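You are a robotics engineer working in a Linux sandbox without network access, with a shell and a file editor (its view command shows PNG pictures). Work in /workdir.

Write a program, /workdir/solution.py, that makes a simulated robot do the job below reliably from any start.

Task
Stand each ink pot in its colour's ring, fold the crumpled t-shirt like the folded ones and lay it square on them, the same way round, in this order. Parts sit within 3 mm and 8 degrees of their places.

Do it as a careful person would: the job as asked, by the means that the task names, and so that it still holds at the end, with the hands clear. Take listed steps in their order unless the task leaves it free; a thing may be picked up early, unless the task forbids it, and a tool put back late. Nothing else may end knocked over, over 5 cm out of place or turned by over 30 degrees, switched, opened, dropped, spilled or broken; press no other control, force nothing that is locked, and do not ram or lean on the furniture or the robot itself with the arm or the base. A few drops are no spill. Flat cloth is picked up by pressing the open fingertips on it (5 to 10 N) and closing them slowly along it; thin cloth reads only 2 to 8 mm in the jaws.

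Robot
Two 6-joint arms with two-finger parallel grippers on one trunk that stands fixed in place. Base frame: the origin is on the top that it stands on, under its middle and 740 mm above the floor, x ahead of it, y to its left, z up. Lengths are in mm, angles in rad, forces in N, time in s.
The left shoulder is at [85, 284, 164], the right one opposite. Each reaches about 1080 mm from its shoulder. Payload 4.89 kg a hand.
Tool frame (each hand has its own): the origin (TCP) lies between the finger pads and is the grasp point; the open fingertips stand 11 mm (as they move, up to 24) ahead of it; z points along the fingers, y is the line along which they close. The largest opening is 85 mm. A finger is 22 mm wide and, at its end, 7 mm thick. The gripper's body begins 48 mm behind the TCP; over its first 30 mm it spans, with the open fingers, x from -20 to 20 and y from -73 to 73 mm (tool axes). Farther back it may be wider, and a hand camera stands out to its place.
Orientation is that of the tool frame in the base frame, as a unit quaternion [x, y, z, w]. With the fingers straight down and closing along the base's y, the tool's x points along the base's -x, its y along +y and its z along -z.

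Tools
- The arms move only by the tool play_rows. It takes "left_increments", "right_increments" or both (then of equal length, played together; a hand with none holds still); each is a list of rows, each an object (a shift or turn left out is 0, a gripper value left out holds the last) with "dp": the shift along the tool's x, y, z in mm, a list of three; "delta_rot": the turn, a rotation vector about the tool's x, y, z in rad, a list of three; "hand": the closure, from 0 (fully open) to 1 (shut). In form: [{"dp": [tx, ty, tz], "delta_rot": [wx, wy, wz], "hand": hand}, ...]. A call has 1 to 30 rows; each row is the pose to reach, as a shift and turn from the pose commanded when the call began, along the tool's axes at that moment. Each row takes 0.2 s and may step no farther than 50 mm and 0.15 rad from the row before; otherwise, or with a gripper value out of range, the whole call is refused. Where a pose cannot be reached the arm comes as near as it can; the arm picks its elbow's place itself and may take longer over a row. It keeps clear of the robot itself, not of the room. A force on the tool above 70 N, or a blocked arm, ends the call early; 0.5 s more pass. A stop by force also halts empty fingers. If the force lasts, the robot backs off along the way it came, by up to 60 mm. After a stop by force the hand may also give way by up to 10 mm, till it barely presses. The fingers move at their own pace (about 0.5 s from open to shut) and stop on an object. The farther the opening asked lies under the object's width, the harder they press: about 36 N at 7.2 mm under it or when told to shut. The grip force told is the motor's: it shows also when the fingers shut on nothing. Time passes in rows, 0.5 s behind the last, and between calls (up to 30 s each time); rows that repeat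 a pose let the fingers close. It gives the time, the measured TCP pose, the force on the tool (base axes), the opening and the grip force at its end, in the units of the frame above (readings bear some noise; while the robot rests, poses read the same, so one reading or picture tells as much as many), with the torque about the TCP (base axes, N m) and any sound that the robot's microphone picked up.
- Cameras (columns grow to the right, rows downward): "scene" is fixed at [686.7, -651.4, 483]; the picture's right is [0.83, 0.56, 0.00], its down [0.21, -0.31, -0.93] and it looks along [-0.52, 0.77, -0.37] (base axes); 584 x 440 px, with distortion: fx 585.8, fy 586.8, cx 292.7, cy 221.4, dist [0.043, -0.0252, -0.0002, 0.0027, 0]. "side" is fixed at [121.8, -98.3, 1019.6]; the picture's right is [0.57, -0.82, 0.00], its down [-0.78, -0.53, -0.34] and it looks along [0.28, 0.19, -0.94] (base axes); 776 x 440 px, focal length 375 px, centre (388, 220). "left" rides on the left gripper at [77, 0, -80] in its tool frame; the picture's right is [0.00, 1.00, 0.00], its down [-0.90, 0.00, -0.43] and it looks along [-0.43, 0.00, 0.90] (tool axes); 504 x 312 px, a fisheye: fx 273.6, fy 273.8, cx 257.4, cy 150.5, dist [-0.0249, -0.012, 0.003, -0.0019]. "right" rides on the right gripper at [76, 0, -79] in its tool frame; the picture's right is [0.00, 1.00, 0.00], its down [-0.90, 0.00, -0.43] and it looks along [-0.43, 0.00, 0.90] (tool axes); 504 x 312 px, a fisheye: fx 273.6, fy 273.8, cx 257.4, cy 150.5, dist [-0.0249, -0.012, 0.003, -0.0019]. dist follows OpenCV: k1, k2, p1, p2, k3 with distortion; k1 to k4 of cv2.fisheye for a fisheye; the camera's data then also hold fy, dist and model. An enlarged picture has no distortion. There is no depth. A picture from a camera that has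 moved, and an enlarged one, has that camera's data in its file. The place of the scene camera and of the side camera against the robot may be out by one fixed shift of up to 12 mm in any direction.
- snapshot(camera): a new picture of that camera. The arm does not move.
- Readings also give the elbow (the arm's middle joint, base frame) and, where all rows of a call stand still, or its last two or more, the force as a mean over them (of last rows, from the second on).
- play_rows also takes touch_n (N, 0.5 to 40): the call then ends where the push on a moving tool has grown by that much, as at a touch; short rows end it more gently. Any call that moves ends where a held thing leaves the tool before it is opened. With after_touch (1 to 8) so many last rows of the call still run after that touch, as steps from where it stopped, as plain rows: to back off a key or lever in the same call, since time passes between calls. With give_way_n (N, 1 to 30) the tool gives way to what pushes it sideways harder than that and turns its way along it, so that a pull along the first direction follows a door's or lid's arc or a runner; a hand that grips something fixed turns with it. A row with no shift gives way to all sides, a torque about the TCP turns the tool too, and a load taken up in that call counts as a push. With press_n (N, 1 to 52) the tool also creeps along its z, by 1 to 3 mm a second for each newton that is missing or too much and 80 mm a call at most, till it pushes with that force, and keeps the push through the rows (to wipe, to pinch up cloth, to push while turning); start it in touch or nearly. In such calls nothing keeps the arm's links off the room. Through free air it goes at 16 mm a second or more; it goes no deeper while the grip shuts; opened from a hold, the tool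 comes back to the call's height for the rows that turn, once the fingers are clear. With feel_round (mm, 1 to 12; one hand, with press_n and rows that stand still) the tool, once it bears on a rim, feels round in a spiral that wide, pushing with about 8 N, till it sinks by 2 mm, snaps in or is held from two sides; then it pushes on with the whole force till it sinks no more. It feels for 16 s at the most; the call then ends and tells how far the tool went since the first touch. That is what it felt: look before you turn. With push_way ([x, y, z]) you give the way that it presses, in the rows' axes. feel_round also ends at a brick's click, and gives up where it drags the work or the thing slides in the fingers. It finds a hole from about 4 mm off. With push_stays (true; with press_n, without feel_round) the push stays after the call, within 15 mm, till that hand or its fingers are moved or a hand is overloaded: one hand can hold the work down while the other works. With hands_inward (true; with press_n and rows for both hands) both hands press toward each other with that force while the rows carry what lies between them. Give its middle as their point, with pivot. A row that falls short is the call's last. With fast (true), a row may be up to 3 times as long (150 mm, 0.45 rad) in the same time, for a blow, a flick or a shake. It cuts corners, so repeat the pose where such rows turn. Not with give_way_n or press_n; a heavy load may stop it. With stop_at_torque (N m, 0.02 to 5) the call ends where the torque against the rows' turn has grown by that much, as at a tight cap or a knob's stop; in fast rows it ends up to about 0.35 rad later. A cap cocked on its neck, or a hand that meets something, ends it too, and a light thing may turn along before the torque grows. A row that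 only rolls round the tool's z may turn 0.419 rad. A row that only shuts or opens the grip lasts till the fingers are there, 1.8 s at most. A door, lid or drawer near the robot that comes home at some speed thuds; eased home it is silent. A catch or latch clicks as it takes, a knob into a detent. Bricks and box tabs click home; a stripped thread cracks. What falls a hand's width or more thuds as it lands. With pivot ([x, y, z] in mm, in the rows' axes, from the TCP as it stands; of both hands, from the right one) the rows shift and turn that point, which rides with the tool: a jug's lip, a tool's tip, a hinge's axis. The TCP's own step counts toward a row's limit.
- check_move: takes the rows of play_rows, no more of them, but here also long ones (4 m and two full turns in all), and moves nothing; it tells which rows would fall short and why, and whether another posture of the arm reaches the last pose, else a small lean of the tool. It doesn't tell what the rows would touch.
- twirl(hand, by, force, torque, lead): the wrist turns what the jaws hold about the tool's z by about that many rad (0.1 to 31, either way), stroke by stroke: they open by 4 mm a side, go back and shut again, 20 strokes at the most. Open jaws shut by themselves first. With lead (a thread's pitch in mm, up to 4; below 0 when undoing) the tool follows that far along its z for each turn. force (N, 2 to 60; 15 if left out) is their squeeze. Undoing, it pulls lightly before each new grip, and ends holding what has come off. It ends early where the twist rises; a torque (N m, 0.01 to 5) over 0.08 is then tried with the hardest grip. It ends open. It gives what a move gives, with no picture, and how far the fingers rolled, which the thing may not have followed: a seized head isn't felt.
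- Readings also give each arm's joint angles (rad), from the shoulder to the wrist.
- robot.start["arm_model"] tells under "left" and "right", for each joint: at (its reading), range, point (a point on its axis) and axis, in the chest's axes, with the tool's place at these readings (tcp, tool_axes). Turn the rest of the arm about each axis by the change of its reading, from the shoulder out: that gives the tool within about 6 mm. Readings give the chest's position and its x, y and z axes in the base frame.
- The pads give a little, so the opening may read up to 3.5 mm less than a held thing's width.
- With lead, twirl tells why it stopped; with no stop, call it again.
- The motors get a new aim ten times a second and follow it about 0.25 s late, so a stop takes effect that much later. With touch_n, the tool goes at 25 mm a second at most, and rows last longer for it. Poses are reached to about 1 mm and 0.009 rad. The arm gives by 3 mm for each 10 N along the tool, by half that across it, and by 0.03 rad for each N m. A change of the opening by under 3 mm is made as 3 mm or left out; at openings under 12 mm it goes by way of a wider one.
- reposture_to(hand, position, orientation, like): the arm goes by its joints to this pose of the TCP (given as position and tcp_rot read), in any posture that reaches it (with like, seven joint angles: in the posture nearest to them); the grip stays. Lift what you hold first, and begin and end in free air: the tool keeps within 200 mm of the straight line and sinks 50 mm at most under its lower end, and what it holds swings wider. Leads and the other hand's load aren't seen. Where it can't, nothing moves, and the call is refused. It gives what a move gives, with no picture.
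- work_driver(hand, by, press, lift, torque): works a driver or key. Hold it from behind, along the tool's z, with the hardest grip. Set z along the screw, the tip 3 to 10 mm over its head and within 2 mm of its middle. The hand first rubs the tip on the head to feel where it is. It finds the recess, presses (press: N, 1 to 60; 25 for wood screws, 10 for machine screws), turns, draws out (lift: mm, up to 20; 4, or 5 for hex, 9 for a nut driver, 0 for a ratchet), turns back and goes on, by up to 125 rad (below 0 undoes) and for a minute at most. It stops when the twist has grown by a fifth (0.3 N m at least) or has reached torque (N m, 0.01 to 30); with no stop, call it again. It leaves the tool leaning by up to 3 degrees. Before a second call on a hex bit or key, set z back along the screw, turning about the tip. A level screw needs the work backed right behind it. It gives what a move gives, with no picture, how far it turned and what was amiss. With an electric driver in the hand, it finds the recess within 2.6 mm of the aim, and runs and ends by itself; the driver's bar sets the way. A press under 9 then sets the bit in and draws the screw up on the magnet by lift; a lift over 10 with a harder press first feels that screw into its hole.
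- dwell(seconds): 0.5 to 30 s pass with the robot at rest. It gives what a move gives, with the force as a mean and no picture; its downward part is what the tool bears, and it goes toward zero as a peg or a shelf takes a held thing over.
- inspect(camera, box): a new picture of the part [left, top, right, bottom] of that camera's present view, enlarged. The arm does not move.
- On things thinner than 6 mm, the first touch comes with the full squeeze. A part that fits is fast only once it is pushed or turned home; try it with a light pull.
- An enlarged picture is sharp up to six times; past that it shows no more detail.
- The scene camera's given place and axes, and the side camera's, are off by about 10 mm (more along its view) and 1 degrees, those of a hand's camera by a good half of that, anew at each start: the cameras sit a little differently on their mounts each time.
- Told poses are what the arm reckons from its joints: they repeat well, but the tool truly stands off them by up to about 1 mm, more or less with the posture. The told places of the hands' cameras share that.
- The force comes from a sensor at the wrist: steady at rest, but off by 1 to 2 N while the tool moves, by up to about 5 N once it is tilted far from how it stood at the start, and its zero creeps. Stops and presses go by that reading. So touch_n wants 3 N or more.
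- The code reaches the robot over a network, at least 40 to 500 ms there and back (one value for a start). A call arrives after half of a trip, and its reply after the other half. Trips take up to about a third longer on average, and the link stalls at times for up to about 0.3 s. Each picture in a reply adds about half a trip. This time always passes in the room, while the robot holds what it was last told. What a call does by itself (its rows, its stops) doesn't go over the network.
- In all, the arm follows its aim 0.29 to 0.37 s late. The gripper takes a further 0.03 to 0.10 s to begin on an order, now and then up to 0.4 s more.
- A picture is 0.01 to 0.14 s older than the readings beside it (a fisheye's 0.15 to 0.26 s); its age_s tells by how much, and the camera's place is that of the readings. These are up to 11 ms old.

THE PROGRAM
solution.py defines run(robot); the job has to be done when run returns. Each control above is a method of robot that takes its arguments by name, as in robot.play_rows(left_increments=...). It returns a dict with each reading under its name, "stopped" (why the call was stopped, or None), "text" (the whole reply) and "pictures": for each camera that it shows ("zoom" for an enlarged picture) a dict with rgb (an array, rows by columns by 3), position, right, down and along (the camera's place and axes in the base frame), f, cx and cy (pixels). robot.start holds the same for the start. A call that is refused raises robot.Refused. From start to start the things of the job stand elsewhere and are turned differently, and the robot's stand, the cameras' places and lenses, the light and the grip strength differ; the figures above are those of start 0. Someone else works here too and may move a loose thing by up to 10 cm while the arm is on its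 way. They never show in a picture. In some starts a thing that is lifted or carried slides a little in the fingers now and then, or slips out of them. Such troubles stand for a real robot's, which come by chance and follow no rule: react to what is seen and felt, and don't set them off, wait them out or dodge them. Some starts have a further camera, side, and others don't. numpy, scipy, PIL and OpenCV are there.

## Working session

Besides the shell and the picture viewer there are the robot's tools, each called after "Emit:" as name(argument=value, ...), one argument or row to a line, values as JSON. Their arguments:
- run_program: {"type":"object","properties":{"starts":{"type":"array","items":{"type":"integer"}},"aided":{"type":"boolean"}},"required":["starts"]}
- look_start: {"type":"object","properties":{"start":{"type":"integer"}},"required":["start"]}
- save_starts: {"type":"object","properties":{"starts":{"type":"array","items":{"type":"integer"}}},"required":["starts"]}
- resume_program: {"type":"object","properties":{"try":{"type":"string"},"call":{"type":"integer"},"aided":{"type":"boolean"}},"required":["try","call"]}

Start 0 reads:
time_s: 0.0
left_position: [689.2, 399.1, 279.9]
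left_tcp_rot: [0.0, 1.0, 0.0, 0.0]
left_force: [0.0, 0.0, 0.0]
left_torque: [0.0, 0.0, 0.0]
left_width: 85.3
left_finger_force: 0.0
left_joint angles: [-0.182, 0.3, 0.0, 1.393, 1.695, 1.571, -0.182]
left_elbow: [185.1, 436.0, 570.0]
right_position: [532.6, -176.4, 322.2]
right_tcp_rot: [0.0, 1.0, 0.0, 0.0]
right_force: [0.0, 0.0, 0.0]
right_torque: [0.0, 0.0, 0.0]
right_width: 85.3
right_finger_force: 0.2
right_joint angles: [0.222, 0.056, 0.0, 1.578, 1.632, 1.571, 0.222]
right_elbow: [80.9, -408.1, 588.0]
chest position: [0.0, 0.1, 164.1]
chest axes: [[1.0, -0.0002, 0.0], [0.0002, 1.0, 0.0], [0.0, 0.0, 1.0]]
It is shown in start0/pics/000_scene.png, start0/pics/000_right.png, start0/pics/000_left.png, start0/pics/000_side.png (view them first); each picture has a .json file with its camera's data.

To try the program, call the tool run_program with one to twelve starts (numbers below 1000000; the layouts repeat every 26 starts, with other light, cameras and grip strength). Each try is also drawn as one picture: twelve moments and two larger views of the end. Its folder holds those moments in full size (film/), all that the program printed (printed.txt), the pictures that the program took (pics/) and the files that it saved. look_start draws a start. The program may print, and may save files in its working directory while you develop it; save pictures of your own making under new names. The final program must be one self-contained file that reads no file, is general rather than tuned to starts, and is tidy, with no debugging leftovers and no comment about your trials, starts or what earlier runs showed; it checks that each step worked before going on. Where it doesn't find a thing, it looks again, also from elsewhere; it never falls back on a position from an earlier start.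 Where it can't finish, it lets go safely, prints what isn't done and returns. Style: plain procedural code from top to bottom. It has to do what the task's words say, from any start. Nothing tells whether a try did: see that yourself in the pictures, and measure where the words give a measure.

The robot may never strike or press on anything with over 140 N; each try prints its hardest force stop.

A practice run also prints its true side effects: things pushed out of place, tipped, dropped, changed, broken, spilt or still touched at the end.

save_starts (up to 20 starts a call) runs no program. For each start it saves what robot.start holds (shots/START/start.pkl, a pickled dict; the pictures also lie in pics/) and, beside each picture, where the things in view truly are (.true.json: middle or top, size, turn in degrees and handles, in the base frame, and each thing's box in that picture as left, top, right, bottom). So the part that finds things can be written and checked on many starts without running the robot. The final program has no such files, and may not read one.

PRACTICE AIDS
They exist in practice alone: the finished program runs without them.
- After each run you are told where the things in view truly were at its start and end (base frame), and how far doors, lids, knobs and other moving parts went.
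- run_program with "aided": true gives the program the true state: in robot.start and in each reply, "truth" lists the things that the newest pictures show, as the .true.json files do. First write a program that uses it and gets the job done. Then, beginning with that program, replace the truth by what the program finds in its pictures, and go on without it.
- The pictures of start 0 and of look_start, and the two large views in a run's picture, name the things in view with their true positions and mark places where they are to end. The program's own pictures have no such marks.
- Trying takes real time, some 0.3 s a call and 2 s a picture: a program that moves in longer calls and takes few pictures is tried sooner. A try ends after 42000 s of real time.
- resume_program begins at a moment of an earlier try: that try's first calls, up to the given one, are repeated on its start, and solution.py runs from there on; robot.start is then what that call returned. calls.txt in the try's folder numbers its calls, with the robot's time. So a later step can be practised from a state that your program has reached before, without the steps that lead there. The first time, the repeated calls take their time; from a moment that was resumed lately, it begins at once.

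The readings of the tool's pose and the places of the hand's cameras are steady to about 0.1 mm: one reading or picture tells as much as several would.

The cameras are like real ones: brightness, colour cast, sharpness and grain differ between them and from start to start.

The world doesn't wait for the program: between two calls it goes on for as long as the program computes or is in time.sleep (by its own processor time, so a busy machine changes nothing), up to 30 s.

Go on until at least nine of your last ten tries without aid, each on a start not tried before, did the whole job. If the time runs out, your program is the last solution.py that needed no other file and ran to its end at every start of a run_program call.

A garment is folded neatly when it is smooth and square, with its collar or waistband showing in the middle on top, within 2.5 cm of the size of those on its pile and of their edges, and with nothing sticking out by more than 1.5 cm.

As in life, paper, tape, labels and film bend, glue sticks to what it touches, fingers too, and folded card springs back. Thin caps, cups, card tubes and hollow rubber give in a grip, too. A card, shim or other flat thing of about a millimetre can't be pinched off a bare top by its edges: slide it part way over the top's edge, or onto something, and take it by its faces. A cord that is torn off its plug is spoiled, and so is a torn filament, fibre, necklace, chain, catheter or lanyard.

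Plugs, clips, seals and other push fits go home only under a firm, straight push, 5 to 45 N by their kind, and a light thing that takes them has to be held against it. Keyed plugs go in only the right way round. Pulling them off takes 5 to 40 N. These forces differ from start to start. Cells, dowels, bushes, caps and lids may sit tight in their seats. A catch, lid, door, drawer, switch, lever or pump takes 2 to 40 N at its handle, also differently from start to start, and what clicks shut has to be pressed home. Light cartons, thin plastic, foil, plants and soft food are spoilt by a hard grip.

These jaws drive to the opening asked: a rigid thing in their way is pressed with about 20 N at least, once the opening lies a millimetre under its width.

```bash
cd /workdir; ls -laR . | head -50; nproc; free -g; python3 -c "import numpy, scipy, cv2, PIL; print(numpy.__version__, scipy.__version__, cv2.__version__, PIL.__version__)"; for f in start0/pics/*.json; do echo $f; cat $f; echo; done
```

```text
.:
total 16
drwxr-xr-x  4 agent agent 4096 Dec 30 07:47 .
drwxr-xr-x 22 root  root  4096 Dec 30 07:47 ..
drwxr-xr-x  2 agent agent 4096 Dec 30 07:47 pics
drwxr-xr-x  3 agent agent 4096 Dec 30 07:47 start0

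./pics:
total 8
drwxr-xr-x 2 agent agent 4096 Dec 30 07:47 .
drwxr-xr-x 4 agent agent 4096 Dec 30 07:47 ..

./start0:
total 12
drwxr-xr-x 3 agent agent 4096 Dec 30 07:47 .
drwxr-xr-x 4 agent agent 4096 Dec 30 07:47 ..
drwxr-xr-x 2 agent agent 4096 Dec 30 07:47 pics

./start0/pics:
total 1244
drwxr-xr-x 2 agent agent   4096 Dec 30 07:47 .
drwxr-xr-x 3 agent agent   4096 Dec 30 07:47 ..
-rw-r--r-- 1 agent agent    267 Jan  1  1970 000_left.json
-rw-r--r-- 1 agent agent 206998 Jan  1  1970 000_left.png
-rw-r--r-- 1 agent agent    268 Jan  1  1970 000_right.json
-rw-r--r-- 1 agent agent 231947 Jan  1  1970 000_right.png
-rw-r--r-- 1 agent agent    271 Jan  1  1970 000_scene.json
-rw-r--r-- 1 agent agent 347334 Jan  1  1970 000_scene.png
-rw-r--r-- 1 agent agent    193 Jan  1  1970 000_side.json
-rw-r--r-- 1 agent agent 457056 Jan  1  1970 000_side.png
2
               total        used        free      shared  buff/cache   available
Mem:               3           0           3           0           0           3
Swap:              0           0           0
2.3.5 1.16.1 4.12.0 12.3.0
start0/pics/000_left.json
{"position": [611.7, 400.0, 360.8], "right": [0.0005, 1.0, 0.001], "down": [0.9023, -0.0009, 0.4311], "along": [0.4311, 0.0007, -0.9023], "f": 273.6, "cx": 257.4, "cy": 150.5, "fy": 273.8, "dist": [-0.0249, -0.012, 0.003, -0.0019], "model": "fisheye", "age_s": 0.217}
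start0/pics/000_right.json
{"position": [456.5, -175.8, 400.9], "right": [0.0005, 1.0, 0.0014], "down": [0.9028, -0.0011, 0.4301], "along": [0.4301, 0.001, -0.9028], "f": 273.6, "cx": 257.4, "cy": 150.5, "fy": 273.8, "dist": [-0.0249, -0.012, 0.003, -0.0019], "model": "fisheye", "age_s": 0.225}
start0/pics/000_scene.json
{"position": [686.7, -651.4, 483.0], "right": [0.8299, 0.5579, 0.0], "down": [0.2091, -0.311, -0.9271], "along": [-0.5172, 0.7694, -0.3748], "f": 585.8, "cx": 292.7, "cy": 221.4, "fy": 586.8, "dist": [0.043, -0.0252, -0.0002, 0.0027, 0], "model": "radial", "age_s": 0.02}
start0/pics/000_side.json
{"position": [121.8, -98.3, 1019.6], "right": [0.568, -0.823, 0.0], "down": [-0.7751, -0.5349, -0.3363], "along": [0.2768, 0.191, -0.9418], "f": 374.8, "cx": 388.0, "cy": 220.0, "age_s": 0.016}
```

View /workdir/start0/pics/000_scene.png

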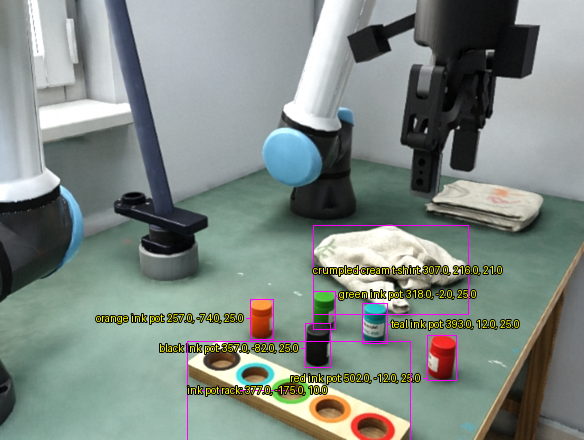

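View /workdir/start0/pics/000_side.png

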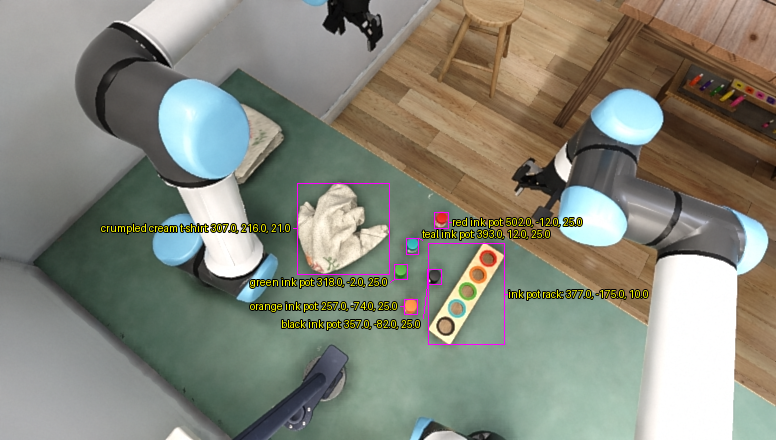

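View /workdir/start0/pics/000_left.png

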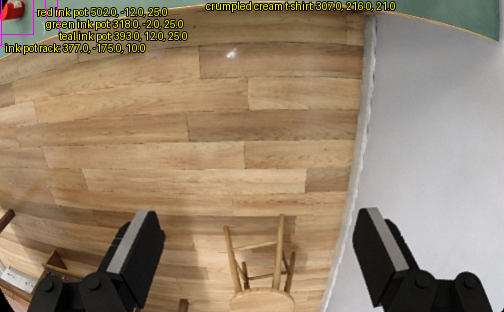

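View /workdir/start0/pics/000_right.png

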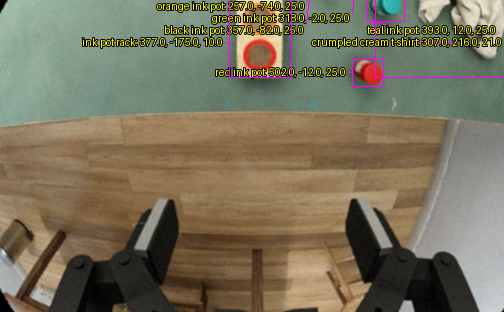

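Emit:
save_starts(
  starts=[0,1,2,3,4,5,6,7,8,9,10,11,12],
)

```text
shots/0: start.pkl, pics/000_scene.true.json, pics/000_right.true.json, pics/000_left.true.json, pics/000_side.true.json
shots/1: start.pkl, pics/000_scene.true.json, pics/000_right.true.json, pics/000_left.true.json, pics/000_side.true.json
shots/2: start.pkl, pics/000_scene.true.json, pics/000_right.true.json, pics/000_left.true.json, pics/000_side.true.json
shots/3: start.pkl, pics/000_scene.true.json, pics/000_right.true.json, pics/000_left.true.json, pics/000_side.true.json
shots/4: start.pkl, pics/000_scene.true.json, pics/000_right.true.json, pics/000_left.true.json, pics/000_side.true.json
shots/5: start.pkl, pics/000_scene.true.json, pics/000_right.true.json, pics/000_left.true.json, pics/000_side.true.json
shots/6: start.pkl, pics/000_scene.true.json, pics/000_right.true.json, pics/000_left.true.json, pics/000_side.true.json
shots/7: start.pkl, pics/000_scene.true.json, pics/000_right.true.json, pics/000_left.true.json, pics/000_side.true.json
shots/8: start.pkl, pics/000_scene.true.json, pics/000_right.true.json, pics/000_left.true.json, pics/000_side.true.json
shots/9: start.pkl, pics/000_scene.true.json, pics/000_right.true.json, pics/000_left.true.json, pics/000_side.true.json
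shots/10: start.pkl, pics/000_scene.true.json, pics/000_right.true.json, pics/000_left.true.json, pics/000_side.true.json
shots/11: start.pkl, pics/000_scene.true.json, pics/000_right.true.json, pics/000_left.true.json, pics/000_side.true.json
shots/12: start.pkl, pics/000_scene.true.json, pics/000_right.true.json, pics/000_left.true.json, pics/000_side.true.json
```

```bash
cd /workdir; ls -R shots | head -40; cat shots/0/pics/*scene.true.json
```

```text
shots:
0
1
10
11
12
2
3
4
5
6
7
8
9

shots/0:
pics
start.pkl

shots/0/pics:
000_left.json
000_left.png
000_left.true.json
000_right.json
000_right.png
000_right.true.json
000_scene.json
000_scene.png
000_scene.true.json
000_side.json
000_side.png
000_side.true.json

shots/1:
pics
start.pkl

shots/1/pics:
000_left.json
000_left.png
{"time_s": 0.0, "things": [{"name": "red ink pot", "centre": [502.0, -12.0, 25.0], "size": [32.0, 32.0, 49.0], "yaw": -88.0, "tilt": 0, "foot_top_z": [0.0, 49.0], "box": [427, 335, 456, 380]}, {"name": "orange ink pot", "centre": [257.0, -74.0, 25.0], "size": [32.0, 32.0, 49.0], "yaw": 173.0, "tilt": 0, "foot_top_z": [0.0, 49.0], "box": [250, 299, 273, 339]}, {"name": "green ink pot", "centre": [318.0, -2.0, 25.0], "size": [32.0, 32.0, 49.0], "yaw": 147.0, "tilt": 0, "foot_top_z": [0.0, 49.0], "box": [313, 291, 335, 329]}, {"name": "teal ink pot", "centre": [393.0, 12.0, 25.0], "size": [32.0, 32.0, 49.0], "yaw": -10.0, "tilt": 0, "foot_top_z": [0.0, 49.0], "box": [362, 303, 387, 343]}, {"name": "black ink pot", "centre": [357.0, -82.0, 25.0], "size": [32.0, 32.0, 49.0], "yaw": 174.0, "tilt": 0, "foot_top_z": [0.0, 49.0], "box": [305, 323, 330, 367]}, {"name": "crumpled cream t-shirt", "centre": [307.0, 216.0, 21.0], "corners": [[436.0, 295.0, 5.0], [312.0, 342.0, 3.0], [196.0, 161.0, 19.0],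 [393.0, 88.0, 3.0]], "top_z": 67.0, "own_corners": [[347.0, 204.0, 2.0], [361.0, 223.0, 2.0], [309.0, 313.0, 1.0], [400.0, 116.0, 2.0]], "lies_open": 0.29, "neck": [301.0, 168.0, 1.0], "box": [313, 225, 468, 314]}, {"name": "ink pot rack", "centre": [377.0, -175.0, 10.0], "size": [64.0, 280.0, 19.0], "yaw": 90.0, "tilt": 0, "foot_top_z": [0.0, 19.0], "box": [187, 341, 410, 445]}]}
```

Emit:
save_starts(
  starts=[13,14,15,16,17,18,19,20,21,22,23,24,25],
)

```text
shots/13: start.pkl, pics/000_scene.true.json, pics/000_right.true.json, pics/000_left.true.json, pics/000_side.true.json
shots/14: start.pkl, pics/000_scene.true.json, pics/000_right.true.json, pics/000_left.true.json, pics/000_side.true.json
shots/15: start.pkl, pics/000_scene.true.json, pics/000_right.true.json, pics/000_left.true.json, pics/000_side.true.json
shots/16: start.pkl, pics/000_scene.true.json, pics/000_right.true.json, pics/000_left.true.json, pics/000_side.true.json
shots/17: start.pkl, pics/000_scene.true.json, pics/000_right.true.json, pics/000_left.true.json, pics/000_side.true.json
shots/18: start.pkl, pics/000_scene.true.json, pics/000_right.true.json, pics/000_left.true.json, pics/000_side.true.json
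shots/19: start.pkl, pics/000_scene.true.json, pics/000_right.true.json, pics/000_left.true.json, pics/000_side.true.json
shots/20: start.pkl, pics/000_scene.true.json, pics/000_right.true.json, pics/000_left.true.json, pics/000_side.true.json
shots/21: start.pkl, pics/000_scene.true.json, pics/000_right.true.json, pics/000_left.true.json, pics/000_side.true.json
shots/22: start.pkl, pics/000_scene.true.json, pics/000_right.true.json, pics/000_left.true.json, pics/000_side.true.json
shots/23: start.pkl, pics/000_scene.true.json, pics/000_right.true.json, pics/000_left.true.json, pics/000_side.true.json
shots/24: start.pkl, pics/000_scene.true.json, pics/000_right.true.json, pics/000_left.true.json, pics/000_side.true.json
shots/25: start.pkl, pics/000_scene.true.json, pics/000_right.true.json, pics/000_left.true.json, pics/000_side.true.json
```

```bash
cd /workdir; python3 -c "
import pickle
d=pickle.load(open('shots/0/start.pkl','rb'))
for k,v in d.items():
    if k=='pictures':
        for c,p in v.items(): print(c,{a:(b.shape if a=='rgb' else b) for a,b in p.items()})
    else: print(k,repr(v))
"
```

```text
stopped None
text 'time_s: 0.0\nleft_position: [689.2, 399.1, 279.9]\nleft_tcp_rot: [0.0, 1.0, 0.0, 0.0]\nleft_force: [0.0, 0.0, 0.0]\nleft_torque: [0.0, 0.0, 0.0]\nleft_width: 85.3\nleft_finger_force: 0.0\nleft_joint angles: [-0.182, 0.3, 0.0, 1.393, 1.695, 1.571, -0.182]\nleft_elbow: [185.1, 436.0, 570.0]\nright_position: [532.6, -176.4, 322.2]\nright_tcp_rot: [0.0, 1.0, 0.0, 0.0]\nright_force: [0.0, 0.0, 0.0]\nright_torque: [0.0, 0.0, 0.0]\nright_width: 85.3\nright_finger_force: 0.2\nright_joint angles: [0.222, 0.056, 0.0, 1.578, 1.632, 1.571, 0.222]\nright_elbow: [80.9, -408.1, 588.0]\nchest position: [0.0, 0.1, 164.1]\nchest axes: [[1.0, -0.0002, 0.0], [0.0002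, 1.0, 0.0], [0.0, 0.0, 1.0]]'
time_s 0.0
left_position [689.2, 399.1, 279.9]
left_tcp_rot [0.0, 1.0, 0.0, 0.0]
left_force [0.0, 0.0, 0.0]
left_torque [0.0, 0.0, 0.0]
left_width 85.3
left_finger_force 0.0
left_joint angles [-0.182, 0.3, 0.0, 1.393, 1.695, 1.571, -0.182]
left_elbow [185.1, 436.0, 570.0]
right_position [532.6, -176.4, 322.2]
right_tcp_rot [0.0, 1.0, 0.0, 0.0]
right_force [0.0, 0.0, 0.0]
right_torque [0.0, 0.0, 0.0]
right_width 85.3
right_finger_force 0.2
right_joint angles [0.222, 0.056, 0.0, 1.578, 1.632, 1.571, 0.222]
right_elbow [80.9, -408.1, 588.0]
chest position [0.0, 0.1, 164.1]
chest axes [[1.0, -0.0002, 0.0], [0.0002, 1.0, 0.0], [0.0, 0.0, 1.0]]
scene {'position': array([ 686.7, -651.4,  483. ]), 'right': array([0.8299, 0.5579, 0.    ]), 'down': array([ 0.2091, -0.311 , -0.9271]), 'along': array([-0.5172,  0.7694, -0.3748]), 'f': 585.8, 'cx': 292.7, 'cy': 221.4, 'fy': 586.8, 'dist': array([ 0.043 , -0.0252, -0.0002,  0.0027,  0.    ]), 'model': 'radial', 'age_s': 0.02, 'rgb': (440, 584, 3)}
right {'position': array([ 456.5, -175.8,  400.9]), 'right': array([5.0e-04, 1.0e+00, 1.4e-03]), 'down': array([ 0.9028, -0.0011,  0.4301]), 'along': array([ 0.4301,  0.001 , -0.9028]), 'f': 273.6, 'cx': 257.4, 'cy': 150.5, 'fy': 273.8, 'dist': array([-0.0249, -0.012 ,  0.003 , -0.0019]), 'model': 'fisheye', 'age_s': 0.225, 'rgb': (312, 504, 3)}
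left {'position': array([611.7, 400. , 360.8]), 'right': array([5.e-04, 1.e+00, 1.e-03]), 'down': array([ 9.023e-01, -9.000e-04,  4.311e-01]), 'along': array([ 4.311e-01,  7.000e-04, -9.023e-01]), 'f': 273.6, 'cx': 257.4, 'cy': 150.5, 'fy': 273.8, 'dist': array([-0.0249, -0.012 ,  0.003 , -0.0019]), 'model': 'fisheye', 'age_s': 0.217, 'rgb': (312, 504, 3)}
side {'position': array([ 121.8,  -98.3, 1019.6]), 'right': array([ 0.568, -0.823,  0.   ]), 'down': array([-0.7751, -0.5349, -0.3363]), 'along': array([ 0.2768,  0.191 , -0.9418]), 'f': 374.8, 'cx': 388.0, 'cy': 220.0, 'age_s': 0.016, 'rgb': (440, 776, 3)}
arm_model {'left': {'at': [-0.18151, 0.30055, 0.0, 1.39347, 1.69489, 1.5708, -0.18169], 'range': [[-2.96706, 2.96706], [-1.65806, 1.95477], [0.0, 0.0], [0.03491, 2.86234], [-1.15192, 4.76475], [-2.96706, 2.96706], [-3.05433, 3.05433]], 'point': [[60.0, 420.0, 0.0], [84.9, 284.3, 0.0], [84.9, 284.3, 0.0], [185.0, 435.8, 406.0], [567.7, 506.1, 357.8], [590.6, 381.2, 357.8], [689.0, 399.2, 257.9]], 'axis': [[0.0, 0.0, -1.0], [-0.1805, 0.9836, 0.0], [0.0, 0.0, 0.0], [-0.1805, 0.9836, 0.0], [0.1805, -0.9836, 0.0], [0.9836, 0.1805, 0.0008], [-0.0008, -0.0001, 1.0]], 'slides': [False, False, False, False, False, False, False], 'tcp': [689.2, 399.2, 115.8], 'tool_axes': [[-1.0, 0.0001, -0.0008], [0.0001, 1.0, 0.0001], [0.0008, 0.0001, -1.0]]}, 'right': {'at': [0.22131, 0.05515, 0.0, 1.5776, 1.63241, 1.57062, 0.22166], 'range': [[-2.96706, 2.96706], [-1.65806, 1.95477], [0.0, 0.0], [0.03491, 2.86234], [-1.15192, 4.76475], [-2.96706, 2.96706], [-3.05433, 3.05433]], 'point': [[60.0, -420.0, 0.0], [29.7, -285.4, 0.0], [29.7, -285.4, 0.0], [81.3, -408.0, 424.4], [463.0, -322.2, 400.2], [435.1, -198.3, 400.2], [532.7, -176.3, 300.2]], 'axis': [[0.0, 0.0, 1.0], [-0.2194, 0.9756, 0.0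], [0.0, 0.0, 0.0], [-0.2194, 0.9756, 0.0], [0.2194, -0.9756, 0.0], [-0.9756, -0.2194, 0.0002], [-0.0002, 0.0001, -1.0]], 'slides': [False, False, False, False, False, False, False], 'tcp': [532.6, -176.3, 158.1], 'tool_axes': [[-1.0, 0.0004, 0.0002], [0.0004, 1.0, 0.0001], [-0.0002, 0.0001, -1.0]]}}
```

```bash
cd /workdir; mkdir -p dev view; cat > dev/mont.py <<'E'
import pickle,sys,numpy as np,cv2
def mont(imgs,cols,path,labels=None):
    h=max(i.shape[0] for i in imgs); w=max(i.shape[1] for i in imgs)
    rows=(len(imgs)+cols-1)//cols
    M=np.zeros((rows*h,cols*w,3),np.uint8)
    for k,i in enumerate(imgs):
        i=np.ascontiguousarray(i).copy()
        if i.ndim==2: i=np.dstack([i]*3)
        if labels: 
            cv2.putText(i,str(labels[k]),(5,20),0,0.6,(0,0,0),3);cv2.putText(i,str(labels[k]),(5,20),0,0.6,(255,255,0),1)
        M[k//cols*h:k//cols*h+i.shape[0],k%cols*w:k%cols*w+i.shape[1]]=i
    cv2.imwrite(path,M[:,:,::-1])
E
python3 -c "
import sys; sys.path.insert(0,'dev')
from mont import *
D=[pickle.load(open(f'shots/{s}/start.pkl','rb')) for s in range(26)]
for c in ['scene','side']:
  for j,(a,b) in enumerate([(0,9),(9,18),(18,26)]):
    mont([D[s]['pictures'][c]['rgb'] for s in range(a,b) if c in D[s]['pictures']],3,f'view/{c}{j}.png',[s for s in range(a,b) if c in D[s]['pictures']])
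import json
for s in range(26):
    d=D[s]
    print(s,list(d['pictures']),d['left_position'],d['right_position'],d['chest position'],d['pictures']['scene']['position'],d['pictures']['side']['position'] if 'side' in d['pictures'] else None, d['arm_model']['left']['point'][0])
    T={}
    for c in d['pictures']:
        for t in json.load(open(f'shots/{s}/pics/000_{c}.true.json'))['things']: T[t['name']]=t
    for n,t in T.items(): print('    ',n,t['centre'],t.get('size'),t.get('yaw'),t.get('lies_open'),t.get('top_z'))
"
```

```text
0 ['scene', 'right', 'left', 'side'] [689.2, 399.1, 279.9] [532.6, -176.4, 322.2] [0.0, 0.1, 164.1] [ 686.7 -651.4  483. ] [ 121.8  -98.3 1019.6] [60.0, 420.0, 0.0]
     red ink pot [502.0, -12.0, 25.0] [32.0, 32.0, 49.0] -88.0 None None
     orange ink pot [257.0, -74.0, 25.0] [32.0, 32.0, 49.0] 173.0 None None
     green ink pot [318.0, -2.0, 25.0] [32.0, 32.0, 49.0] 147.0 None None
     teal ink pot [393.0, 12.0, 25.0] [32.0, 32.0, 49.0] -10.0 None None
     black ink pot [357.0, -82.0, 25.0] [32.0, 32.0, 49.0] 174.0 None None
     crumpled cream t-shirt [307.0, 216.0, 21.0] None None 0.29 67.0
     ink pot rack [377.0, -175.0, 10.0] [64.0, 280.0, 19.0] 90.0 None None
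1 ['scene', 'right', 'left', 'side'] [624.9, 441.6, 262.0] [650.3, -215.9, 270.6] [-0.1, 0.2, 164.0] [  77.4 -753.7  323.4] [ 529.6   86.5 1089.7] [60.0, 420.0, 0.0]
     red ink pot [381.0, 58.0, 25.0] [32.0, 32.0, 49.0] 75.0 None None
     orange ink pot [442.0, -134.0, 25.0] [32.0, 32.0, 49.0] -171.0 None None
     green ink pot [552.0, 36.0, 25.0] [32.0, 32.0, 49.0] 86.0 None None
     teal ink pot [452.0, 34.0, 25.0] [32.0, 32.0, 49.0] 47.0 None None
     black ink pot [499.0, -10.0, 25.0] [32.0, 32.0, 49.0] 166.0 None None
     crumpled cream t-shirt [588.0, 244.0, 21.0] None None 0.29 67.0
     folded cream t-shirt [822.0, 537.0, 10.0] [189.0, 229.0, 21.0] 44.0 None None
2 ['scene', 'right', 'left', 'side'] [444.9, 470.0, 322.3] [474.3, 27.2, 307.7] [-0.1, 0.0, 164.0] [1117.9 -103.1  503.6] [587.6 312.8 982. ] [60.0, 420.0, 0.0]
     red ink pot [513.0, 487.0, 25.0] [32.0, 32.0, 49.0] -143.0 None None
     orange ink pot [636.0, 421.0, 25.0] [32.0, 32.0, 49.0] -142.0 None None
     green ink pot [739.0, 296.0, 25.0] [32.0, 32.0, 49.0] -90.0 None None
     teal ink pot [631.0, 298.0, 25.0] [32.0, 32.0, 49.0] 145.0 None None
     black ink pot [663.0, 354.0, 25.0] [32.0, 32.0, 49.0] -59.0 None None
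     crumpled cream t-shirt [760.0, 542.0, 21.0] None None 0.28 67.0
     ink pot rack [532.0, 211.0, 10.0] [64.0, 280.0, 19.0] 45.0 None None
3 ['scene', 'right', 'left', 'side'] [388.3, -28.4, 343.8] [419.3, -559.4, 286.6] [0.1, 0.0, 164.1] [669.5 481.1 483.2] [ 126.   -71.4 1067.6] [60.0, 420.0, 0.0]
     red ink pot [134.0, -288.0, 25.0] [32.0, 32.0, 49.0] 131.0 None None
     orange ink pot [215.0, -76.0, 25.0] [32.0, 32.0, 49.0] -28.0 None None
     green ink pot [212.0, -233.0, 25.0] [32.0, 32.0, 49.0] 115.0 None None
     teal ink pot [407.0, -151.0, 25.0] [32.0, 32.0, 49.0] -24.0 None None
     black ink pot [262.0, -157.0, 25.0] [32.0, 32.0, 49.0] 43.0 None None
     crumpled cream t-shirt [311.0, 59.0, 21.0] None None 0.29 67.0
     ink pot rack [327.0, -325.0, 10.0] [64.0, 280.0, 19.0] 90.0 None None
4 ['scene', 'right', 'left', 'side'] [599.4, 386.5, 330.4] [540.1, -152.5, 357.7] [0.2, -0.1, 164.0] [ 637.4 -663.7  493.4] [ 126.5  -29.4 1076.4] [60.0, 420.0, 0.0]
     red ink pot [277.0, 27.0, 25.0] [32.0, 32.0, 49.0] -24.0 None None
     orange ink pot [411.0, -36.0, 25.0] [32.0, 32.0, 49.0] -102.0 None None
     green ink pot [517.0, 131.0, 25.0] [32.0, 32.0, 49.0] -178.0 None None
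     teal ink pot [155.0, 35.0, 25.0] [32.0, 32.0, 49.0] -175.0 None None
     black ink pot [533.0, -105.0, 25.0] [32.0, 32.0, 49.0] 37.0 None None
     crumpled cream t-shirt [376.0, 238.0, 21.0] None None 0.29 67.0
     ink pot rack [377.0, -175.0, 10.0] [64.0, 280.0, 19.0] 90.0 None None
     folded cream t-shirt [362.0, 615.0, 31.0] [189.0, 229.0, 21.0] 91.0 None None
5 ['scene', 'right', 'left', 'side'] [537.4, 253.6, 314.4] [584.7, -250.1, 330.7] [-0.1, -0.0, 163.9] [848.1 601.7 346.7] [ 77.2 -19.7 997.4] [60.0, 420.0, 0.0]
     red ink pot [252.0, -57.0, 25.0] [32.0, 32.0, 49.0] 11.0 None None
     orange ink pot [484.0, -25.0, 25.0] [32.0, 32.0, 49.0] -135.0 None None
     green ink pot [374.0, -8.0, 25.0] [32.0, 32.0, 49.0] 110.0 None None
     teal ink pot [410.0, -102.0, 25.0] [32.0, 32.0, 49.0] 11.0 None None
     black ink pot [133.0, -18.0, 25.0] [32.0, 32.0, 49.0] -158.0 None None
     crumpled cream t-shirt [310.0, 234.0, 21.0] None None 0.28 67.0
     ink pot rack [327.0, -225.0, 10.0] [64.0, 280.0, 19.0] 90.0 None None
6 ['scene', 'right', 'left', 'side'] [580.1, 340.2, 297.1] [519.5, -212.1, 359.2] [-0.0, 0.0, 164.0] [ 187.1 -782.2  333.9] [  85.6  -86.7 1025.2] [60.0, 420.0, 0.0]
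     red ink pot [523.0, 13.0, 25.0] [32.0, 32.0, 49.0] 97.0 None None
     orange ink pot [433.0, 43.0, 25.0] [32.0, 32.0, 49.0] -130.0 None None
     green ink pot [493.0, -64.0, 25.0] [32.0, 32.0, 49.0] 146.0 None None
     teal ink pot [183.0, -76.0, 25.0] [32.0, 32.0, 49.0] 148.0 None None
     black ink pot [182.0, -21.0, 25.0] [32.0, 32.0, 49.0] 82.0 None None
     crumpled cream t-shirt [264.0, 187.0, 21.0] None None 0.28 67.0
     ink pot rack [377.0, -175.0, 10.0] [64.0, 280.0, 19.0] 90.0 None None
     folded cream t-shirt [362.0, 615.0, 31.0] [189.0, 229.0, 21.0] 91.0 None None
7 ['scene', 'right', 'left', 'side'] [522.0, 205.4, 334.9] [527.9, -190.2, 348.6] [0.1, 0.1, 164.1] [897.9 479.5 400.8] [158.6 -30.  983.3] [60.0, 420.0, 0.0]
     red ink pot [236.0, 15.0, 25.0] [32.0, 32.0, 49.0] -72.0 None None
     orange ink pot [377.0, -78.0, 25.0] [32.0, 32.0, 49.0] -154.0 None None
     green ink pot [533.0, -23.0, 25.0] [32.0, 32.0, 49.0] -6.0 None None
     teal ink pot [305.0, -16.0, 25.0] [32.0, 32.0, 49.0] -16.0 None None
     black ink pot [149.0, -69.0, 25.0] [32.0, 32.0, 49.0] 75.0 None None
     crumpled cream t-shirt [348.0, 258.0, 21.0] None None 0.29 67.0
     ink pot rack [377.0, -175.0, 10.0] [64.0, 280.0, 19.0] 90.0 None None
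8 ['scene', 'right', 'left', 'side'] [609.9, 249.3, 258.6] [676.8, -339.0, 274.5] [0.1, -0.2, 164.0] [ 463.8 -918.9  366.2] [ -33.7   36.4 1057. ] [60.0, 420.0, 0.0]
     red ink pot [405.0, -16.0, 25.0] [32.0, 32.0, 49.0] -23.0 None None
     orange ink pot [158.0, -113.0, 25.0] [32.0, 32.0, 49.0] -178.0 None None
     green ink pot [417.0, -95.0, 25.0] [32.0, 32.0, 49.0] 125.0 None None
     teal ink pot [509.0, -17.0, 25.0] [32.0, 32.0, 49.0] 164.0 None None
     black ink pot [304.0, -36.0, 25.0] [32.0, 32.0, 49.0] -127.0 None None
     crumpled cream t-shirt [341.0, 282.0, 21.0] None None 0.28 67.0
     ink pot rack [377.0, -175.0, 10.0] [64.0, 280.0, 19.0] 90.0 None None
9 ['scene', 'right', 'left', 'side'] [562.8, 259.5, 304.9] [540.5, -150.4, 261.0] [0.0, 0.2, 164.1] [ 672.7 -638.4  418.3] [222.7 -76.4 993.2] [60.0, 420.0, 0.0]
     red ink pot [373.0, 37.0, 25.0] [32.0, 32.0, 49.0] 105.0 None None
     orange ink pot [162.0, 128.0, 25.0] [32.0, 32.0, 49.0] -120.0 None None
     green ink pot [309.0, -90.0, 25.0] [32.0, 32.0, 49.0] -115.0 None None
     teal ink pot [435.0, -20.0, 25.0] [32.0, 32.0, 49.0] -130.0 None None
     black ink pot [291.0, -23.0, 25.0] [32.0, 32.0, 49.0] -70.0 None None
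     crumpled cream t-shirt [471.0, 140.0, 21.0] None None 0.28 67.0
     folded cream t-shirt [751.0, 466.0, 10.0] [189.0, 229.0, 21.0] 44.0 None None
     ink pot rack [214.0, -107.0, 10.0] [64.0, 280.0, 19.0] 45.0 None None
10 ['scene', 'right', 'left', 'side'] [592.8, 245.7, 353.7] [540.0, -153.0, 263.6] [-0.2, 0.1, 164.1] [ 332.4 -780.5  468.3] [ 268.9  132.3 1043.9] [60.0, 420.0, 0.0]
     red ink pot [452.0, -99.0, 25.0] [32.0, 32.0, 49.0] 85.0 None None
     orange ink pot [168.0, 41.0, 25.0] [32.0, 32.0, 49.0] 127.0 None None
     green ink pot [475.0, -8.0, 25.0] [32.0, 32.0, 49.0] -24.0 None None
     teal ink pot [187.0, -106.0, 25.0] [32.0, 32.0, 49.0] -178.0 None None
     black ink pot [280.0, 87.0, 25.0] [32.0, 32.0, 49.0] -77.0 None None
     crumpled cream t-shirt [283.0, 226.0, 21.0] None None 0.28 67.0
     ink pot rack [377.0, -175.0, 10.0] [64.0, 280.0, 19.0] 90.0 None None
11 ['scene', 'right', 'left', 'side'] [382.2, 499.8, 266.7] [465.8, 89.7, 338.7] [-0.0, 0.1, 163.8] [1224.2  160.6  512.6] [643.7 282.9 979.6] [60.0, 420.0, 0.0]
     red ink pot [658.0, 338.0, 25.0] [32.0, 32.0, 49.0] -33.0 None None
     orange ink pot [374.0, 478.0, 25.0] [32.0, 32.0, 49.0] -104.0 None None
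     green ink pot [606.0, 285.0, 25.0] [32.0, 32.0, 49.0] 46.0 None None
     teal ink pot [747.0, 254.0, 25.0] [32.0, 32.0, 49.0] 88.0 None None
     black ink pot [546.0, 357.0, 25.0] [32.0, 32.0, 49.0] -8.0 None None
     crumpled cream t-shirt [741.0, 590.0, 21.0] None None 0.29 67.0
     ink pot rack [532.0, 211.0, 10.0] [64.0, 280.0, 19.0] 45.0 None None
12 ['scene', 'right', 'left', 'side'] [517.9, 563.6, 284.1] [470.1, 65.1, 285.1] [-0.1, 0.1, 163.9] [ 706.9 -392.3  488. ] [854.4 415.7 957.6] [60.0, 420.0, 0.0]
     red ink pot [417.0, 394.0, 25.0] [32.0, 32.0, 49.0] 148.0 None None
     orange ink pot [626.0, 574.0, 25.0] [32.0, 32.0, 49.0] 37.0 None None
     green ink pot [646.0, 372.0, 25.0] [32.0, 32.0, 49.0] -124.0 None None
     teal ink pot [667.0, 283.0, 25.0] [32.0, 32.0, 49.0] -82.0 None None
     black ink pot [796.0, 324.0, 25.0] [32.0, 32.0, 49.0] 96.0 None None
     crumpled cream t-shirt [820.0, 580.0, 21.0] None None 0.28 67.0
     ink pot rack [567.0, 246.0, 10.0] [64.0, 280.0, 19.0] 45.0 None None
13 ['scene', 'right', 'left', 'side'] [623.4, 240.4, 320.8] [557.4, -207.0, 280.7] [-0.2, -0.0, 163.8] [  190.5 -1144.3   561.5] [ 341.   135.1 1052.8] [60.0, 420.0, 0.0]
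     red ink pot [143.0, -169.0, 25.0] [32.0, 32.0, 49.0] -156.0 None None
     orange ink pot [531.0, 29.0, 25.0] [32.0, 32.0, 49.0] 55.0 None None
     green ink pot [239.0, -42.0, 25.0] [32.0, 32.0, 49.0] 99.0 None None
     teal ink pot [396.0, -72.0, 25.0] [32.0, 32.0, 49.0] -2.0 None None
     black ink pot [284.0, 21.0, 25.0] [32.0, 32.0, 49.0] -180.0 None None
     crumpled cream t-shirt [403.0, 206.0, 21.0] None None 0.28 67.0
     ink pot rack [377.0, -175.0, 10.0] [64.0, 280.0, 19.0] 90.0 None None
14 ['scene', 'right', 'left', 'side'] [409.8, 438.3, 337.1] [560.5, 10.8, 311.5] [-0.2, 0.1, 163.9] [1032.4 1010.6  478.9] [735.4 214.5 987.3] [60.0, 420.0, 0.0]
     red ink pot [830.0, 285.0, 25.0] [32.0, 32.0, 49.0] -179.0 None None
     orange ink pot [671.0, 278.0, 25.0] [32.0, 32.0, 49.0] -146.0 None None
     green ink pot [756.0, 230.0, 25.0] [32.0, 32.0, 49.0] 29.0 None None
     teal ink pot [477.0, 513.0, 25.0] [32.0, 32.0, 49.0] -127.0 None None
     black ink pot [629.0, 509.0, 25.0] [32.0, 32.0, 49.0] 47.0 None None
     crumpled cream t-shirt [859.0, 616.0, 21.0] None None 0.28 67.0
     ink pot rack [567.0, 246.0, 10.0] [64.0, 280.0, 19.0] 45.0 None None
15 ['scene', 'right', 'left', 'side'] [479.0, 551.6, 267.5] [466.6, 87.2, 276.0] [0.0, -0.0, 164.0] [ 792.7 -706.4  577.6] [553.8 518.1 970.4] [60.0, 420.0, 0.0]
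     red ink pot [504.0, 471.0, 25.0] [32.0, 32.0, 49.0] -7.0 None None
     orange ink pot [604.0, 472.0, 25.0] [32.0, 32.0, 49.0] -100.0 None None
     green ink pot [657.0, 407.0, 25.0] [32.0, 32.0, 49.0] 85.0 None None
     teal ink pot [660.0, 270.0, 25.0] [32.0, 32.0, 49.0] -87.0 None None
     black ink pot [720.0, 369.0, 25.0] [32.0, 32.0, 49.0] 139.0 None None
     crumpled cream t-shirt [811.0, 475.0, 21.0] None None 0.28 67.0
     ink pot rack [532.0, 211.0, 10.0] [64.0, 280.0, 19.0] 45.0 None None
16 ['scene', 'right', 'left', 'side'] [430.7, 523.3, 265.4] [474.6, 6.2, 339.7] [0.0, -0.0, 164.1] [1267.8  -14.3  408.4] [546.9 148.3 980.3] [60.0, 420.0, 0.0]
     red ink pot [530.0, 391.0, 25.0] [32.0, 32.0, 49.0] -136.0 None None
     orange ink pot [658.0, 459.0, 25.0] [32.0, 32.0, 49.0] 66.0 None None
     green ink pot [712.0, 276.0, 25.0] [32.0, 32.0, 49.0] -27.0 None None
     teal ink pot [836.0, 323.0, 25.0] [32.0, 32.0, 49.0] -120.0 None None
     black ink pot [724.0, 412.0, 25.0] [32.0, 32.0, 49.0] 71.0 None None
     crumpled cream t-shirt [786.0, 598.0, 21.0] None None 0.28 67.0
     ink pot rack [567.0, 246.0, 10.0] [64.0, 280.0, 19.0] 45.0 None None
17 ['scene', 'right', 'left', 'side'] [562.8, 272.3, 273.1] [617.6, -275.1, 333.8] [0.2, 0.1, 164.0] [ 166.9 -828.5  469. ] [ 100.    41.8 1054.7] [60.0, 420.0, 0.0]
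     red ink pot [461.0, -58.0, 25.0] [32.0, 32.0, 49.0] -121.0 None None
     orange ink pot [404.0, -104.0, 25.0] [32.0, 32.0, 49.0] 15.0 None None
     green ink pot [263.0, 7.0, 25.0] [32.0, 32.0, 49.0] 85.0 None None
     teal ink pot [193.0, -177.0, 25.0] [32.0, 32.0, 49.0] -105.0 None None
     black ink pot [353.0, 0.0, 25.0] [32.0, 32.0, 49.0] 120.0 None None
     crumpled cream t-shirt [285.0, 241.0, 21.0] None None 0.28 67.0
     ink pot rack [377.0, -175.0, 10.0] [64.0, 280.0, 19.0] 90.0 None None
18 ['scene', 'right', 'left', 'side'] [535.6, 273.9, 315.5] [571.7, -236.2, 270.1] [0.1, 0.2, 163.9] [691.4 705.9 334.9] [408.  163.8 967.5] [60.0, 420.0, 0.0]
     red ink pot [475.0, -96.0, 25.0] [32.0, 32.0, 49.0] 83.0 None None
     orange ink pot [342.0, -5.0, 25.0] [32.0, 32.0, 49.0] -33.0 None None
     green ink pot [210.0, -5.0, 25.0] [32.0, 32.0, 49.0] -9.0 None None
     teal ink pot [403.0, 59.0, 25.0] [32.0, 32.0, 49.0] 16.0 None None
     black ink pot [101.0, -63.0, 25.0] [32.0, 32.0, 49.0] 59.0 None None
     crumpled cream t-shirt [360.0, 279.0, 21.0] None None 0.28 67.0
     ink pot rack [377.0, -175.0, 10.0] [64.0, 280.0, 19.0] 90.0 None None
19 ['scene', 'right', 'left', 'side'] [518.8, 214.0, 302.2] [591.5, -177.1, 260.4] [0.2, 0.1, 164.0] [ 182.  -776.9  364.3] [ 164.3  -62.2 1026.9] [60.0, 420.0, 0.0]
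     red ink pot [143.0, -133.0, 25.0] [32.0, 32.0, 49.0] -20.0 None None
     orange ink pot [221.0, -98.0, 25.0] [32.0, 32.0, 49.0] 171.0 None None
     green ink pot [378.0, -73.0, 25.0] [32.0, 32.0, 49.0] 6.0 None None
     teal ink pot [250.0, 76.0, 25.0] [32.0, 32.0, 49.0] 75.0 None None
     black ink pot [378.0, 64.0, 25.0] [32.0, 32.0, 49.0] 110.0 None None
     crumpled cream t-shirt [380.0, 279.0, 21.0] None None 0.29 67.0
     ink pot rack [377.0, -175.0, 10.0] [64.0, 280.0, 19.0] 90.0 None None
20 ['scene', 'right', 'left', 'side'] [541.4, 262.0, 305.3] [537.1, -161.3, 318.2] [0.1, -0.0, 164.1] [ 750.7 -589.8  317.4] [ 79.8  48.  994.4] [60.0, 420.0, 0.0]
     red ink pot [402.0, 44.0, 25.0] [32.0, 32.0, 49.0] -111.0 None None
     orange ink pot [467.0, 95.0, 25.0] [32.0, 32.0, 49.0] -19.0 None None
     green ink pot [526.0, -69.0, 25.0] [32.0, 32.0, 49.0] -137.0 None None
     teal ink pot [182.0, -41.0, 25.0] [32.0, 32.0, 49.0] -149.0 None None
     black ink pot [281.0, -23.0, 25.0] [32.0, 32.0, 49.0] -40.0 None None
     crumpled cream t-shirt [311.0, 270.0, 21.0] None None 0.28 67.0
     ink pot rack [377.0, -175.0, 10.0] [64.0, 280.0, 19.0] 90.0 None None
21 ['scene', 'right', 'left', 'side'] [444.8, 480.1, 272.9] [384.9, 52.2, 321.1] [0.0, -0.1, 163.9] [1105.3 -129.4  469.5] [527.2 229.6 979. ] [60.0, 420.0, 0.0]
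     red ink pot [568.0, 284.0, 25.0] [32.0, 32.0, 49.0] 45.0 None None
     orange ink pot [586.0, 383.0, 25.0] [32.0, 32.0, 49.0] 100.0 None None
     green ink pot [639.0, 235.0, 25.0] [32.0, 32.0, 49.0] 178.0 None None
     teal ink pot [634.0, 339.0, 25.0] [32.0, 32.0, 49.0] 75.0 None None
     black ink pot [427.0, 444.0, 25.0] [32.0, 32.0, 49.0] -154.0 None None
     crumpled cream t-shirt [759.0, 536.0, 21.0] None None 0.28 67.0
     ink pot rack [532.0, 211.0, 10.0] [64.0, 280.0, 19.0] 45.0 None None
22 ['scene', 'right', 'left', 'side'] [508.6, 328.5, 259.9] [551.5, -101.6, 285.2] [0.1, -0.1, 163.8] [ 673.8 -558.8  475.4] [233.3 -28.5 986.6] [60.0, 420.0, 0.0]
     red ink pot [289.0, 50.0, 25.0] [32.0, 32.0, 49.0] 164.0 None None
     orange ink pot [211.0, 23.0, 25.0] [32.0, 32.0, 49.0] 107.0 None None
     green ink pot [389.0, 7.0, 25.0] [32.0, 32.0, 49.0] 22.0 None None
     teal ink pot [271.0, -13.0, 25.0] [32.0, 32.0, 49.0] 104.0 None None
     black ink pot [110.0, -52.0, 25.0] [32.0, 32.0, 49.0] -119.0 None None
     crumpled cream t-shirt [276.0, 185.0, 21.0] None None 0.28 67.0
     ink pot rack [277.0, -175.0, 10.0] [64.0, 280.0, 19.0] 90.0 None None
     folded cream t-shirt [262.0, 615.0, 31.0] [189.0, 229.0, 21.0] 91.0 None None
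23 ['scene', 'right', 'left', 'side'] [553.4, 90.4, 303.7] [621.6, -455.6, 322.3] [-0.1, -0.0, 164.0] [1102.   190.8  334. ] [ -23.9  -73.9 1092.7] [60.0, 420.0, 0.0]
     red ink pot [96.0, -189.0, 25.0] [32.0, 32.0, 49.0] -91.0 None None
     orange ink pot [386.0, -39.0, 25.0] [32.0, 32.0, 49.0] -147.0 None None
     green ink pot [269.0, -68.0, 25.0] [32.0, 32.0, 49.0] 96.0 None None
     teal ink pot [498.0, -120.0, 25.0] [32.0, 32.0, 49.0] 30.0 None None
     black ink pot [407.0, -167.0, 25.0] [32.0, 32.0, 49.0] 174.0 None None
     crumpled cream t-shirt [381.0, 141.0, 21.0] None None 0.28 67.0
     ink pot rack [377.0, -275.0, 10.0] [64.0, 280.0, 19.0] 90.0 None None
24 ['scene', 'right', 'left', 'side'] [536.8, 165.0, 276.3] [591.9, -326.6, 321.8] [-0.0, -0.1, 164.1] [1054.6  163.6  443.3] [ 166.2  238.1 1043.5] [60.0, 420.0, 0.0]
     red ink pot [378.0, -42.0, 25.0] [32.0, 32.0, 49.0] -122.0 None None
     orange ink pot [95.0, -91.0, 25.0] [32.0, 32.0, 49.0] 86.0 None None
     green ink pot [467.0, -44.0, 25.0] [32.0, 32.0, 49.0] 85.0 None None
     teal ink pot [190.0, 4.0, 25.0] [32.0, 32.0, 49.0] -124.0 None None
     black ink pot [255.0, -18.0, 25.0] [32.0, 32.0, 49.0] -103.0 None None
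     crumpled cream t-shirt [345.0, 209.0, 21.0] None None 0.28 67.0
     ink pot rack [327.0, -225.0, 10.0] [64.0, 280.0, 19.0] 90.0 None None
25 ['scene', 'right', 'left', 'side'] [585.7, 222.9, 335.7] [674.4, -393.0, 257.5] [-0.1, 0.1, 164.0] [990.1 493.6 338.7] [ 193.9  -33.2 1111.8] [60.0, 420.0, 0.0]
     red ink pot [237.0, -34.0, 25.0] [32.0, 32.0, 49.0] 3.0 None None
     orange ink pot [148.0, -31.0, 25.0] [32.0, 32.0, 49.0] -113.0 None None
     green ink pot [370.0, -20.0, 25.0] [32.0, 32.0, 49.0] -76.0 None None
     teal ink pot [437.0, -78.0, 25.0] [32.0, 32.0, 49.0] 13.0 None None
     black ink pot [473.0, -138.0, 25.0] [32.0, 32.0, 49.0] 9.0 None None
     crumpled cream t-shirt [221.0, 211.0, 21.0] None None 0.28 67.0
```

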